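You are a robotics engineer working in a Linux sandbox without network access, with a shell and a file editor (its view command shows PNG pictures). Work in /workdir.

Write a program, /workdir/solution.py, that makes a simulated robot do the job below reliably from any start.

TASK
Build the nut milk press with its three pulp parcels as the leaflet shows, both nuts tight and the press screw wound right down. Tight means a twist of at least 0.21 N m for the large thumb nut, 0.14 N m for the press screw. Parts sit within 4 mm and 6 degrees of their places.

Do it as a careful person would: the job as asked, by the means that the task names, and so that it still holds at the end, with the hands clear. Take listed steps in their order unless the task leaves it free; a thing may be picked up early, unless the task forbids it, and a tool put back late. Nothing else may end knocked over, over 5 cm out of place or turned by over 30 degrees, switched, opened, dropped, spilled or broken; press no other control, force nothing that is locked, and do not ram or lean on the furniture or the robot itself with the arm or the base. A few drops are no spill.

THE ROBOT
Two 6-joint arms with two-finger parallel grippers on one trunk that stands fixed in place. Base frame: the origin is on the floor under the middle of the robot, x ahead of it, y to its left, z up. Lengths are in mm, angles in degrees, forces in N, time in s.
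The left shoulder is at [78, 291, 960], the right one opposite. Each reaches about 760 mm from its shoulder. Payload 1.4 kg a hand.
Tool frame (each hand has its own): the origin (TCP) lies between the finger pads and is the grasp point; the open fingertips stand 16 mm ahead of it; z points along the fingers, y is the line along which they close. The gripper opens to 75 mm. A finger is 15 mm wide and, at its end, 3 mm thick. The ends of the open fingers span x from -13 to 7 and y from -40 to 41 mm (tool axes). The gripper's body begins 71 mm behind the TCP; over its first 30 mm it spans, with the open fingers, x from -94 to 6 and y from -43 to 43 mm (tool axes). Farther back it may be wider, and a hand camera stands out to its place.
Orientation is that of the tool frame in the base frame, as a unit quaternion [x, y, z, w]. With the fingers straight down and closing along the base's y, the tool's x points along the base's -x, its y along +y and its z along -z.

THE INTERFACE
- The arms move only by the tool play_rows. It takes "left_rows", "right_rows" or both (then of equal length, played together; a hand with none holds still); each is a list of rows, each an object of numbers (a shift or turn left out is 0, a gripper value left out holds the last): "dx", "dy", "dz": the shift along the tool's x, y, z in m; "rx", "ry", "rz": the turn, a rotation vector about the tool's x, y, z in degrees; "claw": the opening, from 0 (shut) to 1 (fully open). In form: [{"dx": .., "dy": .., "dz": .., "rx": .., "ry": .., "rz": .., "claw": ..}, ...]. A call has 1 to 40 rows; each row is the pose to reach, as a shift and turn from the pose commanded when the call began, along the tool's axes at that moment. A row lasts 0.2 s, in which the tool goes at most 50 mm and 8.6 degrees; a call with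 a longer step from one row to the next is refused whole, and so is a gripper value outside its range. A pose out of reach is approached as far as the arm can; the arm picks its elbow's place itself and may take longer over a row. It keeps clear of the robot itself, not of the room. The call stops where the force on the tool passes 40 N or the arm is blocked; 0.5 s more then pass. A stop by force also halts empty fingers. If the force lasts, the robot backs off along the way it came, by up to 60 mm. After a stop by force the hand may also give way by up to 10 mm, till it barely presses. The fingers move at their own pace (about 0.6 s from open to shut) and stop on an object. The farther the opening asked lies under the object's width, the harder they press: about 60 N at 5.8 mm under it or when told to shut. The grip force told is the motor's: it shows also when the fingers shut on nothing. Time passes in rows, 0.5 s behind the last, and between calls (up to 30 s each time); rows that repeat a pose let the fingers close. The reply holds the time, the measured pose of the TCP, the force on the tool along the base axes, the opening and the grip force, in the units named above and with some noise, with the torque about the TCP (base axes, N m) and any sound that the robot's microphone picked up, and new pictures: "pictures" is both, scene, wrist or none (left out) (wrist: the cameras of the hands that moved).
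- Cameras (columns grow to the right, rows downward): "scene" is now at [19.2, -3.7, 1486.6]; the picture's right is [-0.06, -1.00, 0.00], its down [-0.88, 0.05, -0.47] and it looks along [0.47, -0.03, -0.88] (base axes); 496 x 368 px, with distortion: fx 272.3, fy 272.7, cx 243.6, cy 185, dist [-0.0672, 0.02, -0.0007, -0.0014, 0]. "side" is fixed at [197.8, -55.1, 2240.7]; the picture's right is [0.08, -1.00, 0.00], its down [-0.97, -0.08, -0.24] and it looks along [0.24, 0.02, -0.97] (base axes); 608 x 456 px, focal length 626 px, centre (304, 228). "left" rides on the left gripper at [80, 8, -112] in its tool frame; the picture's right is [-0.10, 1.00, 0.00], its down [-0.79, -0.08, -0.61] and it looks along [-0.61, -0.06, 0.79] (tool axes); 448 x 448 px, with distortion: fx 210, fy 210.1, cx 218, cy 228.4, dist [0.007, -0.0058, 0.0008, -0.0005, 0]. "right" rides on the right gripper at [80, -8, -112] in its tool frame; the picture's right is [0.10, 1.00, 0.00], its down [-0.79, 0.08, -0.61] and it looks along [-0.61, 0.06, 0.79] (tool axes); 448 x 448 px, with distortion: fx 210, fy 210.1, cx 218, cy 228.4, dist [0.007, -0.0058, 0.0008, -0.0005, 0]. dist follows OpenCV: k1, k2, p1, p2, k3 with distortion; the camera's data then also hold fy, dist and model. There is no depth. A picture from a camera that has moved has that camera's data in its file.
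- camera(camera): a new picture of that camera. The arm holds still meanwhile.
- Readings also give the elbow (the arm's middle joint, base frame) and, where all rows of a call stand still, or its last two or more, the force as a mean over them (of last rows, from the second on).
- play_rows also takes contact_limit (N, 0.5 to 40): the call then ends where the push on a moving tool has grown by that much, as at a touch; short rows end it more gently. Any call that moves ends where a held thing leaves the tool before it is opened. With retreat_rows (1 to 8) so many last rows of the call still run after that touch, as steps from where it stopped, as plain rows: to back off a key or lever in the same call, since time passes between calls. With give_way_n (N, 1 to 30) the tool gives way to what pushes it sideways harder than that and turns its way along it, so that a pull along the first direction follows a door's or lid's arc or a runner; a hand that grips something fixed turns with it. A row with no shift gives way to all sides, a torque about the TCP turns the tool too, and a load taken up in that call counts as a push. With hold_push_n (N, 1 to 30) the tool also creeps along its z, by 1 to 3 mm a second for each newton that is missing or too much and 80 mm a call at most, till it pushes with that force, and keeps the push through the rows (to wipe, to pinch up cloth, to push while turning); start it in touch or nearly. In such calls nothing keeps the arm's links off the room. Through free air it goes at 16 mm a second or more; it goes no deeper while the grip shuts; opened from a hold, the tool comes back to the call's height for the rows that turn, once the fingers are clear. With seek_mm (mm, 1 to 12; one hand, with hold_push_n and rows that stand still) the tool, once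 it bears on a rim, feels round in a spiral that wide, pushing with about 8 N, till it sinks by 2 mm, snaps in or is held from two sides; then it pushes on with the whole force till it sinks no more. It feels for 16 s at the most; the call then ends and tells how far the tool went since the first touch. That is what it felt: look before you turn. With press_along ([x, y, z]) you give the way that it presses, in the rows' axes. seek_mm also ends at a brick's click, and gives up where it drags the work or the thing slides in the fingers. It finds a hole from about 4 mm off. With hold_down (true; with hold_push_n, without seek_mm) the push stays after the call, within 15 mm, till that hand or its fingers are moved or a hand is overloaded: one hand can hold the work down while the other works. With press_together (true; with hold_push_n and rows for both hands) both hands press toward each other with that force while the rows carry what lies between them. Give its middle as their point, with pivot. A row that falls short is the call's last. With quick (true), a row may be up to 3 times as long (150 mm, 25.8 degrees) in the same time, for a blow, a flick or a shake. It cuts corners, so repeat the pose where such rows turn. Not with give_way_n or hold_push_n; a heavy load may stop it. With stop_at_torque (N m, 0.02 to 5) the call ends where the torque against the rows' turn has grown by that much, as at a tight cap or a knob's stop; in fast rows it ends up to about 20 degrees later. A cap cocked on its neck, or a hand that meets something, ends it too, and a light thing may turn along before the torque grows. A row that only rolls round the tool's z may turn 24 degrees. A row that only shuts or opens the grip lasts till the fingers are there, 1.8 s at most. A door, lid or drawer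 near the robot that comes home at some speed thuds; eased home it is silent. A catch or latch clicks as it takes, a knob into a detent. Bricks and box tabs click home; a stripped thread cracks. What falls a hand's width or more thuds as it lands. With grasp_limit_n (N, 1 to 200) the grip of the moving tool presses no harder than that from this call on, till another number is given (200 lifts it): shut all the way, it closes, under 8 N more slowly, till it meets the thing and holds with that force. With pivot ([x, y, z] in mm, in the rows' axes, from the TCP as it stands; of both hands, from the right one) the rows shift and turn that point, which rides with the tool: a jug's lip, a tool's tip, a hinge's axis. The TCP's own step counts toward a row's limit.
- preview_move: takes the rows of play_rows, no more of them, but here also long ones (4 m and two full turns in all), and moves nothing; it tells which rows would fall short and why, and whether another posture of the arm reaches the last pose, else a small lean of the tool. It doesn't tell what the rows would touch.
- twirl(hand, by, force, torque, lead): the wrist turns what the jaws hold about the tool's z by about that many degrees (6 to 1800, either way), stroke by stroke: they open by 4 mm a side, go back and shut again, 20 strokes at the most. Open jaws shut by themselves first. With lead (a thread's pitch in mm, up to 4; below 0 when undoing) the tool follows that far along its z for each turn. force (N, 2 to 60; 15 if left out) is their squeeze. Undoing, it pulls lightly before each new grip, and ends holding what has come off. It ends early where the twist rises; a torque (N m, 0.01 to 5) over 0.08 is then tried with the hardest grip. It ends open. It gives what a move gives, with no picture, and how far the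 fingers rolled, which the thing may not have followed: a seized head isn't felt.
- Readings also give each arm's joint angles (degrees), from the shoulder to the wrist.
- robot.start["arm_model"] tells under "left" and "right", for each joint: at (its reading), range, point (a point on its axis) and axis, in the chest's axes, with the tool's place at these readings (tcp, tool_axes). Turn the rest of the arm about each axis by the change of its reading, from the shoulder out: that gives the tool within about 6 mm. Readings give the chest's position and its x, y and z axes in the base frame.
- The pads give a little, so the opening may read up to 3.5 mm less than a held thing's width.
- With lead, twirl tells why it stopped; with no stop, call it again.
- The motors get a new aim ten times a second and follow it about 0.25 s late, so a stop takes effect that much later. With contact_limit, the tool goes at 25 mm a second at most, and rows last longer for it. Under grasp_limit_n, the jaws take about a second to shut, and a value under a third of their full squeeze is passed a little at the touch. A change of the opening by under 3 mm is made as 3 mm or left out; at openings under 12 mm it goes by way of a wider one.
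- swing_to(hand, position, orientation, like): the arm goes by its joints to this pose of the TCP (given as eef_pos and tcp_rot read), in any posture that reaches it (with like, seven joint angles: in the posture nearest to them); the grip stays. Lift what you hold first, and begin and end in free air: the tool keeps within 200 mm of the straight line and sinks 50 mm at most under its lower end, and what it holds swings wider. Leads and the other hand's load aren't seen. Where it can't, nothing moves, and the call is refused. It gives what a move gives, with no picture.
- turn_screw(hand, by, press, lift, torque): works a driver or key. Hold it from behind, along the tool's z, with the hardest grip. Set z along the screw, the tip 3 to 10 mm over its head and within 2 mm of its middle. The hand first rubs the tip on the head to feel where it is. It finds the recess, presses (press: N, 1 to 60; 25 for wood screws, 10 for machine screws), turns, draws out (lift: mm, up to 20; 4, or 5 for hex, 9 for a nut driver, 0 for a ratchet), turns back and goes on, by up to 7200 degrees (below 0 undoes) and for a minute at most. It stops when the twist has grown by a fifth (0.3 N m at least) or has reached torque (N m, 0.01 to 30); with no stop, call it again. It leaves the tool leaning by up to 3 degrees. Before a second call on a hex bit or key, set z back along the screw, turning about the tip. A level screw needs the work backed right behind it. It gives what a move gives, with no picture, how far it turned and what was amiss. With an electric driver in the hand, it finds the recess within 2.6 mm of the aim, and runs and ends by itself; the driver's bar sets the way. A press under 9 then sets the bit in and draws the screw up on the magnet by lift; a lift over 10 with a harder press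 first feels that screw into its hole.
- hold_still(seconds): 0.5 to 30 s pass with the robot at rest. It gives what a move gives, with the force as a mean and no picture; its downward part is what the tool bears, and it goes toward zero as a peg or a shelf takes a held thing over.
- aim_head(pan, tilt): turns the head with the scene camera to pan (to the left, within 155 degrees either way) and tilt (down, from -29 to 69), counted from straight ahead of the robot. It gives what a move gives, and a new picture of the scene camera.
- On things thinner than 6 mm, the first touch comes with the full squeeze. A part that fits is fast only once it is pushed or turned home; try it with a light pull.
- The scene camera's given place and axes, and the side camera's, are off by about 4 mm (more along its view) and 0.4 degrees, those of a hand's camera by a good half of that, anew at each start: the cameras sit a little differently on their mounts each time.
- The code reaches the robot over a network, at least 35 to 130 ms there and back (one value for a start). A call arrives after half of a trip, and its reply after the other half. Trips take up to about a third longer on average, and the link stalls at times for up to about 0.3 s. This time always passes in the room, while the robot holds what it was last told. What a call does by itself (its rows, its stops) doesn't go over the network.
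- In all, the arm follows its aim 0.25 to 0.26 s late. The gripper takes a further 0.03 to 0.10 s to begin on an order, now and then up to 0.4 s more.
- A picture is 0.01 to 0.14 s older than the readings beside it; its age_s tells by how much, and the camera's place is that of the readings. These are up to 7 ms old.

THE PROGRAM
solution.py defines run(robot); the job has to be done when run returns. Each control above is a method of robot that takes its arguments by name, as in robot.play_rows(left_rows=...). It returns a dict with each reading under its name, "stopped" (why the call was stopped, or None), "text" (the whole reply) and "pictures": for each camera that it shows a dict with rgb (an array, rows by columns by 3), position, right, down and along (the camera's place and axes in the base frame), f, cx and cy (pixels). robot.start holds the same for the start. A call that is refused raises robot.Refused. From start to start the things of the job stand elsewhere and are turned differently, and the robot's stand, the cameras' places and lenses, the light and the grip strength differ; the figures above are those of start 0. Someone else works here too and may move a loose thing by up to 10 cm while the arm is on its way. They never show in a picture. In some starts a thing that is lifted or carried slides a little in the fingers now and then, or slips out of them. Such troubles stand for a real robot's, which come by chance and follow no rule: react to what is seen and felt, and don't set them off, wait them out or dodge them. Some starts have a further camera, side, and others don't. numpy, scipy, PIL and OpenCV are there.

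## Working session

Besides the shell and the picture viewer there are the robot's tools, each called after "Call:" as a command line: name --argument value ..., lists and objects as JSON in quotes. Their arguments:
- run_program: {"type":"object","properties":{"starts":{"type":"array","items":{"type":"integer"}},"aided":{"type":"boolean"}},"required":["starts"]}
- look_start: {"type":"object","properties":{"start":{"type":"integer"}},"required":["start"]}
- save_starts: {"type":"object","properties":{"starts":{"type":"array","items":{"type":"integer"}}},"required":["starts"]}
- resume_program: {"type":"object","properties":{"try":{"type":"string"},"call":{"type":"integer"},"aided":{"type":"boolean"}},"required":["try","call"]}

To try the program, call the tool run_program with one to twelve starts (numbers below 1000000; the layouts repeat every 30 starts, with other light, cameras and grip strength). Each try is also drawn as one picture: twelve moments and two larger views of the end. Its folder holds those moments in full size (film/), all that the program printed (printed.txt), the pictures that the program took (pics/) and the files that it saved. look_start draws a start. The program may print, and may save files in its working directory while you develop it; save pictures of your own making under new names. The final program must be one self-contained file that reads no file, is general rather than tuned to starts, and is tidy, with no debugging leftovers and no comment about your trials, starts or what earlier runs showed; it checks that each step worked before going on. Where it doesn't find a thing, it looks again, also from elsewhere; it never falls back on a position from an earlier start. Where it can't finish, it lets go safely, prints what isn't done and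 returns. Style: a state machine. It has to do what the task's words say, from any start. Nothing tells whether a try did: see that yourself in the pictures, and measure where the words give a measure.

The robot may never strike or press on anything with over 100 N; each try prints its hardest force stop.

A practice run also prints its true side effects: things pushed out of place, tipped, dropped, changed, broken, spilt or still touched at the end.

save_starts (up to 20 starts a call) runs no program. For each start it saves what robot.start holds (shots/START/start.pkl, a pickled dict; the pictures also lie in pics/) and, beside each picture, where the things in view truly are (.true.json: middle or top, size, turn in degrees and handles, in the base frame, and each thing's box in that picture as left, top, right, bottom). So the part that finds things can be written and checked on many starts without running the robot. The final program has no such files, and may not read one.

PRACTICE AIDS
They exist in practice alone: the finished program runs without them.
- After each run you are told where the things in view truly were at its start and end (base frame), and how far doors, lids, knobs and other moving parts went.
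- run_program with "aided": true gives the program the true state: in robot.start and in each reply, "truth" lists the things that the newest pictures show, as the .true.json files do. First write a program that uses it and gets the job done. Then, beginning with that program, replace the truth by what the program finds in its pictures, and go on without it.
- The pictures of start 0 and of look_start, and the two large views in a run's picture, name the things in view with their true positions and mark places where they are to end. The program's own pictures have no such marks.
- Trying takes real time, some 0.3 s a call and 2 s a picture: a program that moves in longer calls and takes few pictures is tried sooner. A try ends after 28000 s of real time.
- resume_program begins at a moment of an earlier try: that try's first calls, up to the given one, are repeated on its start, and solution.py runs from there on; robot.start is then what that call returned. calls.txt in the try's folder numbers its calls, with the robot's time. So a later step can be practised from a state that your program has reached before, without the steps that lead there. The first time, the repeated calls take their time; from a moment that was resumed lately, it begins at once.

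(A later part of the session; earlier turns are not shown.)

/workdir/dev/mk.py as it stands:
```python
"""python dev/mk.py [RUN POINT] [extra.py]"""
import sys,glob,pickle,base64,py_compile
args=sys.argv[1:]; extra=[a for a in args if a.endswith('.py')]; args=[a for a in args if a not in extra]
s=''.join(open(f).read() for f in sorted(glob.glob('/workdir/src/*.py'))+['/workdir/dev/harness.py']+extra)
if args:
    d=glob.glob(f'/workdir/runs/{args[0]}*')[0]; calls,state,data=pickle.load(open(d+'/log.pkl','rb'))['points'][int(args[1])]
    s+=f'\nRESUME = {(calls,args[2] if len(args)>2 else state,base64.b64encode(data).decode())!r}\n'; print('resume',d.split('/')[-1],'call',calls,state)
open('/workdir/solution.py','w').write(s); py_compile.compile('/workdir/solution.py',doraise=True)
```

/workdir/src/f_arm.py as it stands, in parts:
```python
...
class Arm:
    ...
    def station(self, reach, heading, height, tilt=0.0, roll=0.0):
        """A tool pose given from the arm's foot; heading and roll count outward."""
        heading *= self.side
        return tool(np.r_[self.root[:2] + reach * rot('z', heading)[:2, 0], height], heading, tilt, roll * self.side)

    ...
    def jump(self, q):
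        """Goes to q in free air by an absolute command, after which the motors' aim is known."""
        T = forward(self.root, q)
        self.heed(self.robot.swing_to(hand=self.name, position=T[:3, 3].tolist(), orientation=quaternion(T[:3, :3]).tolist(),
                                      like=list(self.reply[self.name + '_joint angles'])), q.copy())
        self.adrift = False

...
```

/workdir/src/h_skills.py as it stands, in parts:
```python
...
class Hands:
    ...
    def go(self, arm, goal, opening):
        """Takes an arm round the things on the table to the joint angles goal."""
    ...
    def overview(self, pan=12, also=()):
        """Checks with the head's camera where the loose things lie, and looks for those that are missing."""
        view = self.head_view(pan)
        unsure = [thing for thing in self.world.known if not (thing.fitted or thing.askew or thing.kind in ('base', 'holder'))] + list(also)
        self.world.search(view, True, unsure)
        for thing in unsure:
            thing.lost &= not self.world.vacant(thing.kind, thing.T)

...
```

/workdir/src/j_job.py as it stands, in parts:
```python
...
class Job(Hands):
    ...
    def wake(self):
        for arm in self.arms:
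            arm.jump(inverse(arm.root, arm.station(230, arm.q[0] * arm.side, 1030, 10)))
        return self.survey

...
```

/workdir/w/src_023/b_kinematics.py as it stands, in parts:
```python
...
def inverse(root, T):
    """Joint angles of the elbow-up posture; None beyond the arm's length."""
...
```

```bash
cd /workdir && cat src/i_haul.py
```

```text
# ------------------------------------------------------------------ bringing the base and far parts within reach

# Here complex numbers stand for points on the table and for turns.
POSTS = np.array([-POST_X, POST_X]) + 1j * POST_Y
BASE_MIDDLE, BASE_GYRATION = 10j, 130.0


def planar(T):
    return complex(*T[:2, 3]), np.exp(1j * np.radians(yaw_of(T)))


def on_table(place, turn=1):
    return flat(place.real, place.imag, TABLE, np.angle(turn, deg=True))


def post_at(T, post):
    place, turn = planar(T)
    return place + turn * POSTS[post]


def slide(place, turn, pin, step, middle=BASE_MIDDLE, gyration=BASE_GYRATION):
    """Where a thing gets to when its point pin is drawn by a short step."""
    lever = turn * (pin - middle)
    turned = turn * np.exp(1j * (np.conj(lever) * step).imag / (gyration ** 2 + np.abs(lever) ** 2))
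    return place + step + (turn - turned) * pin, turned


def dragged(T, pin, shift, *drag):
    """The poses that a thing goes through while its point pin is drawn straight by shift."""
    n, state, poses = int(abs(shift) / 15) + 1, planar(T), []
    for _ in range(n):
        state = slide(*state, pin, shift / n, *drag)
        poses.append(on_table(*state))
    return poses


def cells(points):
    return tuple(index.T for index in Chart.cell(np.stack([points.real, points.imag], -1)))


class Sweep:
    """Tells, by one bit for each, which other things a sliding thing comes within a margin of."""

    def __init__(self, world, thing, margin):
        self.outline = thing.shape.outline
        self.things = [other for other in world.known if other is not thing and other not in world.press]
        self.bits = np.zeros(Chart.CELLS, np.int32)
        place, turn = planar(thing.T)
        for i, other in enumerate(self.things):
            room = distances(~covered([other.shape.footprint(other.T)]))
            self.bits |= (room < np.clip(room[cells(place + turn * self.outline)].min() - 4, -1, margin)) << i

    def cells(self, places, turns):
        return cells(places[:, None] + turns[:, None] * self.outline)

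    def hits(self, cells):
        return np.bitwise_or.reduce(self.bits[cells], axis=1)

    def each(self, hits):
        return (hits[:, None] >> np.arange(len(self.things))) & 1

    def touched(self, poses):
        """The things that are met at these poses, each with the number of the first such pose."""
        hits = self.each(self.hits(self.cells(*np.array([planar(T) for T in poses]).T)))
        return dict(sorted(((thing, hit.argmax()) for thing, hit in zip(self.things, hits.T) if hit.any()), key=lambda item: item[1]))


class Site:
    """Plans how the left arm draws the base by its posts to where it can work on it."""
    POST, STEP = (a.ravel() for a in np.meshgrid([0, 1], np.r_[40 * 1j ** (np.arange(12) / 3), 18 * 1j ** (np.arange(6) / 1.5)]))

    def __init__(self, world, arm):
        self.world, self.root = world, complex(*arm.root[:2])
        self.sweep, self.wide = Sweep(world, world.base, 12), Sweep(world, world.base, 26)
        self.blocked = ~world.table & (Chart.GRID[:, 0] > 500).reshape(Chart.CELLS)
        kinds = np.array([thing.kind for thing in self.sweep.things])
        self.holder, self.delicate = kinds == 'holder', (kinds == 'holder') | (kinds == 'screw')
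        self.reach = max(r for r in range(300, 400, 2) if r == 300 or arm.solve(arm.station(r, 10, TABLE + STUD_Z + 25)) is not None)
        self.prices = np.array([2.5 if thing.kind == 'screw' else 0.5 + thing.shape.size[0] / 300
                                + max(0, abs(planar(thing.T)[0] - self.root) - 500) / 100 for thing in self.sweep.things])

    def last_cost(self, place, turn):
        """What speaks against leaving the base so: above all, the hand has to stand upright over both posts."""
        posts = np.array([place + turn * post - self.root for post in POSTS])
        skew = wrap(np.angle(turn / posts.mean(0), deg=True) - 90, 180)
        far, near = np.maximum(np.abs(posts).max(0) - self.reach + 14, 0), np.maximum(310 - np.abs(posts.mean(0)), 0)
        overhang = self.world.near_edge - (place[:, None] + turn[:, None] * self.sweep.outline).real.min(1)
        return ((far / 12) ** 2 + (near / 15) ** 2 + (skew / 14) ** 4 + (np.angle(place - self.root, deg=True) / 25) ** 2
                + np.maximum(overhang - 20, 0) / 40 + (self.brink(place, turn) / 10) ** 2)

    def brink(self, place, turn):
        return np.maximum(self.world.near_edge + 65 - (place + turn * BASE_MIDDLE).real, 0)

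    def advance(self, nodes, numbers):
        """The nodes that follow by one step."""
        old = np.repeat(nodes, len(self.POST))
        new, step = old.copy(), np.tile(self.STEP, len(nodes))
        new['post'], new['parent'] = np.tile(self.POST, len(nodes)), np.repeat(numbers, len(self.POST))
        new['place'], new['turn'] = place, turn = slide(old['place'], old['turn'], POSTS[new['post']], step)
        post, outline = place + turn * POSTS[new['post']], self.sweep.cells(place, turn)
        new['hits'] |= self.sweep.hits(outline)
        hit, reach = self.sweep.each(new['hits'] & ~old['hits']), np.abs(post - self.root)
        new['cost'] += (np.abs(step) / 150 + 0.03 + (new['post'] != old['post']) + 1.5 * np.abs(turn - old['turn']) + hit @ self.prices
                        + 0.4 * self.wide.each(self.wide.hits(outline)) @ self.delicate + np.maximum(reach - 620, 0) / 40)
        return new[(hit @ self.holder == 0) & (reach > 325 + 3 * np.maximum(np.angle(post - self.root, deg=True) - 24, 0))
                   & (post.imag < self.world.wall - 130) & ~self.blocked[outline].any(1)
                   & (self.brink(place, turn) < np.maximum(20, self.brink(old['place'], old['turn'])))
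                   & ((turn / planar(self.world.base.T)[1]).real > 0.3)]

    def plan(self, post=-1, toll=0.0):
        """A* over the base's poses; gives the steps, each as the post drawn and the pose reached. Setting out costs toll."""
        nodes = np.array([(*planar(self.world.base.T), post, 0, 0, -1)],
                         [('place', complex), ('turn', complex), ('post', int), ('hits', int), ('cost', float), ('parent', int)])
        waiting, seen = np.array([0]), np.full((80, 120, 64, 2), np.inf)
        best, best_cost = 0, self.last_cost(nodes['place'], nodes['turn'])[0] - toll
        while len(waiting):
            bound = nodes['cost'][waiting] + np.maximum(np.abs(nodes['place'][waiting] - self.root) - 330, 0) / 100
            if bound.min() + 0.3 > best_cost:
                break
            now, waiting = waiting[bound < bound.min() + 0.3], waiting[bound >= bound.min() + 0.3]
            new = self.advance(nodes[now], now)
            new = new[np.argsort(new['cost'])]
            keys = np.ravel_multi_index(np.int32([new['place'].real / 16, new['place'].imag / 16 + 60, np.angle(new['turn']) * 10 + 32,
                                                  new['post']]), seen.shape, mode='clip')
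            keys, first = np.unique(keys, return_index=True)
            better = new['cost'][first] < seen.flat[keys] - 0.3
            new = new[first[better]]
            seen.flat[keys[better]] = new['cost']
            total = new['cost'] + self.last_cost(new['place'], new['turn'])
            if len(new) and total.min() < best_cost:
                best, best_cost = len(nodes) + total.argmin(), total.min()
            nodes, waiting = np.concatenate([nodes, new]), np.r_[waiting, len(nodes) + np.arange(len(new))]
        if self.last_cost(nodes['place'][[best]], nodes['turn'][[best]]) > 20:
            raise Trouble('no way to bring the base within reach')
        steps = []
        while best:
            steps.insert(0, (nodes['post'][best], on_table(nodes['place'][best], nodes['turn'][best])))
            best = nodes['parent'][best]
        return steps

    def in_the_way(self, steps):
        return self.sweep.touched([T for _, T in steps])

    def clear_part(self, steps, tolerated):
        """The steps up to the first that meets a thing which isn't tolerated."""
        return steps and steps[:min([n for thing, n in self.in_the_way(steps).items() if thing not in tolerated], default=None)]


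def first_leg(steps):
    """The poses up to the first change of post."""
    return [T for _, T in takewhile(lambda step: step[0] == steps[0][0], steps)]


def post_grip(arm, point, height, tilt, veer):
    return tool((point.real, point.imag, TABLE + height), bearing((point.real, point.imag) - arm.root[:2]) + veer, tilt)


def choose_post_grip(world, arm, post, poses):
    """The height, tilt and veer with which the arm can hold the post through the most of these poses of the base."""
    scenes = [(post_at(T, post), Obstacles(world, world.press, [(world.base.shape, T)])) for T in [world.base.T] + poses]
    found = []
    for height, tilt, veer in product((85, 95, 110, 125), range(45, 75, 5), (0, -25, 25, -40, 40)):
        postures = []
        for point, obstacles in scenes:
            q = arm.solve(post_grip(arm, point, height, tilt, veer), 3)
            if q is None or not obstacles.allow(arm, q, 44, EASY):
                break
            postures.append(q)
        if len(postures) > 1:
            cost = max(map(strain, postures)) + height / 4 + abs(tilt - 58) / 5 + abs(veer) / 2.5 - 20 * len(postures)
            found.append((cost, height, tilt, veer))
    if not found:
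        raise Trouble('no grip on the post')
    return min(found)[1:]


def takeable(arms, obstacles, kind, T):
    return any(options(arm, obstacles, GRASPS[kind], turns(kind, T), HOVER, most=1) for arm in arms)


def hook_points(shape, outward):
    """Where shut fingers can draw a part in: the point, how far their tips reach past it, and a cost."""
    found = [((-outward * inner + (0, 0, high)), min(4, inner / 3), 4) for _, _, inner, _, _, high in shape.tubes if inner and high < 20]
    if not shape.period:
        return found + [(outward * shape.size[0] / 2 + (0, 0, shape.size[2]), 6, 0)]
    (_, length), (_, width), (_, top) = shape.boxes[0]
    for x in np.linspace(-1, 1, 7) * (length - 14):
        found += [(np.array([x, np.sign(outward[1]) * y, top]), past, cost) for y, past, cost in ((width, 6, 0), (12 - width, 0, 30))]
    return found


def choose_hook(arm, obstacles, point, past):
    """A pose in which the side of the shut fingers lies on this point, their tips past it."""
    for tilt in range(30, 63, 2):
        for roll in (-90, 90, -60, 60):
            T = tool(point, bearing(point - arm.root), tilt, roll)
            T = T @ flat(3, (2.8 + past / 3) * np.sign(T[2, 1]), past - 14)
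            q = arm.solve(T, 1)
            if q is not None and arm.solve(raised(T, 30)) is not None and obstacles.allow(arm, q, 0):
                return T


def choose_drag(world, arms, thing):
    """How to draw a far part nearer: the arm, its pose, the shift, the part's poses on the way, and what they meet."""
    obstacles, sweep, found = Obstacles(world, [thing]), Sweep(world, thing, 6), []
    for arm in arms:
        outward = inv(thing.T)[:3, :3] @ rot('z', bearing(thing.T[:3, 3] - arm.root))[:, 0]
        for pin, past, price in hook_points(thing.shape, outward):
            point = apply(thing.T, pin)
            hook = choose_hook(arm, obstacles, point, past)
            for veer in (0, -20, 20, -40, 40) if hook is not None else ():
                for far in (50, 85, 120):
                    shift = rot('z', bearing(arm.root - point) + veer)[:, 0] * far
                    poses = [thing.T] + dragged(thing.T, complex(*pin[:2]), complex(*shift[:2]), 0, 0.3 * np.hypot(*thing.shape.size[:2]))
                    blocking, end = sweep.touched(poses), arm.solve(shifted(hook, shift))
                    if end is not None and obstacles.allow(arm, end, 0):
                        cost = price + (180 - tilt_of(hook)) / 4 + abs(veer) / 8 - far / 30 + 14 * len(blocking) + strain(arm.solve(hook)) / 4
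                        found.append((cost, arm, hook, shift, poses, list(blocking)))
    found = sorted(found, key=lambda each: each[0])[:30]
    return min(found, key=lambda each: each[0] - 10 * takeable(arms, obstacles, thing.kind, each[4][-1]))[1:] if found else None


def choose_move(world, arms, thing, wanted, kept=()):
    """The arm, grasp, start and free spot for moving a part to where the left arm has one of the wanted grasps."""
    kind, obstacles, found = thing.kind, Obstacles(world, [thing]), []
    places, room, spare = Floor(world, [thing], kept).spots(kind)
    for arm in [thing.arm] if thing.arm else arms:
        picks = as_held(thing) if thing.arm else options(arm, obstacles, GRASPS[kind], turns(kind, thing.T), HOVER)
        reach = [np.linalg.norm(places[:, :2, 3] - each.root[:2], axis=1) for each in (arms[0], arm)]
        price = (np.linalg.norm(places[:, :2, 3] - thing.place[:2, 3], axis=1) / 40
                 + (spare / 1.5 if kept and thing.shape.size[0] > 200 else np.maximum(0, 36 - room))
                 + np.maximum(0, reach[0] - 430) / 8 + np.maximum(0, 250 - reach[0]) / 4 + np.maximum(0, reach[1] - 480) / 12)
        for each, r in zip((arms[0], arm), reach) if thing.shape.period else ():
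            price += np.maximum(0, r - 430) * np.abs(((places[:, :2, 3] - each.root[:2]) * places[:, :2, 1]).sum(1)) / r / 5
        tried, feasible = [], 0
        for i in np.argsort(price) if picks else ():
            if any(np.all(np.less(gap(places[i], T), (28, 20))) for T in tried):
                continue
            tried.append(places[i])
            ends = turns(kind, places[i])
            puts = options(arm, obstacles, picks, ends, HOVER, most=2)
            if puts:
                later = options(arms[0], obstacles, wanted, ends, HOVER, most=1)
                grasp = min(puts, key=lambda grasp: puts[grasp][0] + picks[grasp][0])
                cost = price[i] + (puts[grasp][0] + picks[grasp][0]) / 3 + sum(wanted[each][0] + later[each][0] for each in later) / 2
                found.append((cost + 60 * (not later), arm, grasp, picks[grasp][1], puts[grasp][1]))
                feasible += bool(later or not wanted)
            if feasible >= 10 or len(tried) >= 250:
                break
    return min(found, key=lambda each: each[0]) if found else None
```

```bash
cd /workdir && cat > dev/x_jump.py <<'EOF'

def main(job, state):
    job.wake()
    for arm in job.arms: print(arm.name, arm.q, arm.aim - arm.q, type(arm.reply[arm.name + '_joint angles']))
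    job.overview()
    a = job.left
    for st in [(300, 0, 950, 0, 0), (420, -20, 1000, 30, 60), (250, 30, 900, 10, -80), (330, 10, 980, 0, 90)]:
        q = inverse(a.root, a.station(*st))
        job.go(a, q, 75)
        print('at', a.q, a.aim - a.q)
        a.jump(a.q); print('   jumped', a.q, a.aim - a.q, a.reply['clock'], a.reply['text'][:200])
EOF
python dev/mk.py dev/x_jump.py
```

```text
(no output)
```

Call:
run_program --starts '[126]' --aided true

```text
start 126: the program ran to its end; ended at 42 s after 19 calls; force stops 0; side effects: none; picture: runs/028_start126/film.png
truly, at the start (base frame, mm): press base middle [556.0, 98.0, 846.0], turned -88.0 degrees; catch cup middle [329.0, 297.0, 758.0], turned -70.0 degrees; brass sieve middle [354.0, -8.0, 752.0], turned 90.0 degrees; drip pan middle [669.0, -138.0, 748.0], turned -81.0 degrees; short drain rack middle [743.0, -302.0, 745.0], turned -70.0 degrees; pulp parcel middle [485.0, -85.0, 748.0], turned -4.0 degrees; long press rack middle [467.0, 439.0, 744.0], turned -88.0 degrees; pulp parcel middle [501.0, -160.0, 748.0], turned 2.0 degrees; long press rack middle [581.0, 397.0, 744.0], turned -90.0 degrees; pulp parcel middle [493.0, -322.0, 748.0], turned 139.0 degrees; pressing board middle [661.0, 404.0, 748.0], turned -90.0 degrees; red thrust block middle [319.0, 418.0, 748.0], turned -125.0 degrees; green cross bar middle [398.0, 375.0, 747.0], turned -90.0 degrees; steel collar middle [414.0, 29.0, 744.0], turned -98.0 degrees; steel collar middle [487.0, -237.0, 744.0], turned -153.0 degrees; large thumb nut middle [337.0, -159.0, 747.0], turned -20.0 degrees
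truly, at the end (base frame, mm): press base middle [556.0, 98.0, 846.0], turned -88.0 degrees; catch cup middle [329.0, 297.0, 758.0], turned -70.0 degrees; brass sieve middle [354.0, -8.0, 752.0], turned 90.0 degrees; drip pan middle [669.0, -138.0, 748.0], turned -81.0 degrees; short drain rack middle [743.0, -302.0, 745.0], turned -70.0 degrees; pulp parcel middle [485.0, -85.0, 748.0], turned -4.0 degrees; long press rack middle [467.0, 439.0, 744.0], turned -88.0 degrees; pulp parcel middle [501.0, -160.0, 748.0], turned 2.0 degrees; long press rack middle [581.0, 397.0, 744.0], turned -90.0 degrees; pulp parcel middle [493.0, -322.0, 748.0], turned 139.0 degrees; pressing board middle [661.0, 404.0, 748.0], turned -90.0 degrees; red thrust block middle [319.0, 418.0, 748.0], turned -125.0 degrees; green cross bar middle [398.0, 375.0, 747.0], turned -90.0 degrees; steel collar middle [414.0, 29.0, 744.0], turned -98.0 degrees; steel collar middle [487.0, -237.0, 744.0], turned -153.0 degrees; large thumb nut middle [337.0, -159.0, 747.0], turned -20.0 degrees
left [-27.7  -8.1  98.1  77.5  -0.4  -3.3] [0.  0.4 1.2 0.8 0.4 3.3] <class 'list'>
right [-26.7  -7.7  99.9  77.1  -1.3  -3.5] [-0.3  0.1 -0.5  1.2  1.3  3.5] <class 'list'>
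at [ 0.2 16.6 92.6 70.9 -0.3 -0.7] [-0.6  0.8 -0.8 -1.2 -0.9 -0. ]
   jumped [ 0.2 16.5 92.6 71.  -0.2 -0.6] [ 0.   0.1 -0.  -0.1 -0.1 -0.1] 20.0 clock: 20.0
left_eef_pos: [362.0, 300.1, 949.3]
left_tcp_rot: [-0.007, 1.0, -0.001, -0.001]
left_force: [-0.1, -0.2, 0.4]
left_wrist_torque: [0.03, -0.01, -0.02]
left_opening: 74.9
left_gripper_force:
at [-26.   10.2  93.   46.7   3.4  54.3] [-0.5 -1.4  0.8 -1.6  0.8  1.2]
   jumped [-26.   10.3  93.1  46.6   3.3  54.3] [ 0.  -0.  -0.1  0.1  0.   0. ] 25.3 clock: 25.3
left_eef_pos: [454.1, 158.7, 1002.8]
left_tcp_rot: [0.616, 0.743, 0.091, 0.245]
left_force: [0.8, -0.4, 0.1]
left_wrist_torque: [0.01, 0.0, 0.0]
left_opening: 74.9
left_gripper_force: 0.0

at [ 40.4  -9.1 131.1  47.7  -1.9 -69.3] [ 0.7 -0.9  0.9  0.7 -1.1 -0.9]
   jumped [ 40.4  -9.1 131.1  47.6  -1.9 -69.4] [ 0.  -0.1 -0.   0.1  0.   0.1] 33.4 clock: 33.4
left_eef_pos: [277.4, 423.7, 903.8]
left_tcp_rot: [0.814, -0.574, 0.039, -0.084]
left_force: [0.3, 0.7, -0.6]
left_wrist_torque: [0.0, 0.02, -0.01]
left_opening: 74.9
left_gripper_force: 0
at [ 2.8 13.5 89.5 77.4  0.  82.5] [-0.8  1.  -1.   0.9  1.   0.8]
   jumped [ 2.8 13.4 89.5 77.2  0.  82.5] [ 0.   0.1 -0.   0.2  0.   0. ] 41.8 clock: 41.8
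left_eef_pos: [384.7, 359.4, 980.2]
left_tcp_rot: [0.641, 0.768, -0.001, -0.001]
left_force: [0.2, 0.7, 0.1]
left_wrist_torque: [-0.02, 0.01, -0.01]
left_opening: 74.9
left_gripper_force: 
END 0
```

```bash
cd /workdir && python dev/mk.py && rm -rf w/src_029 && cp -r src w/src_029
```

```text
(no output)
```

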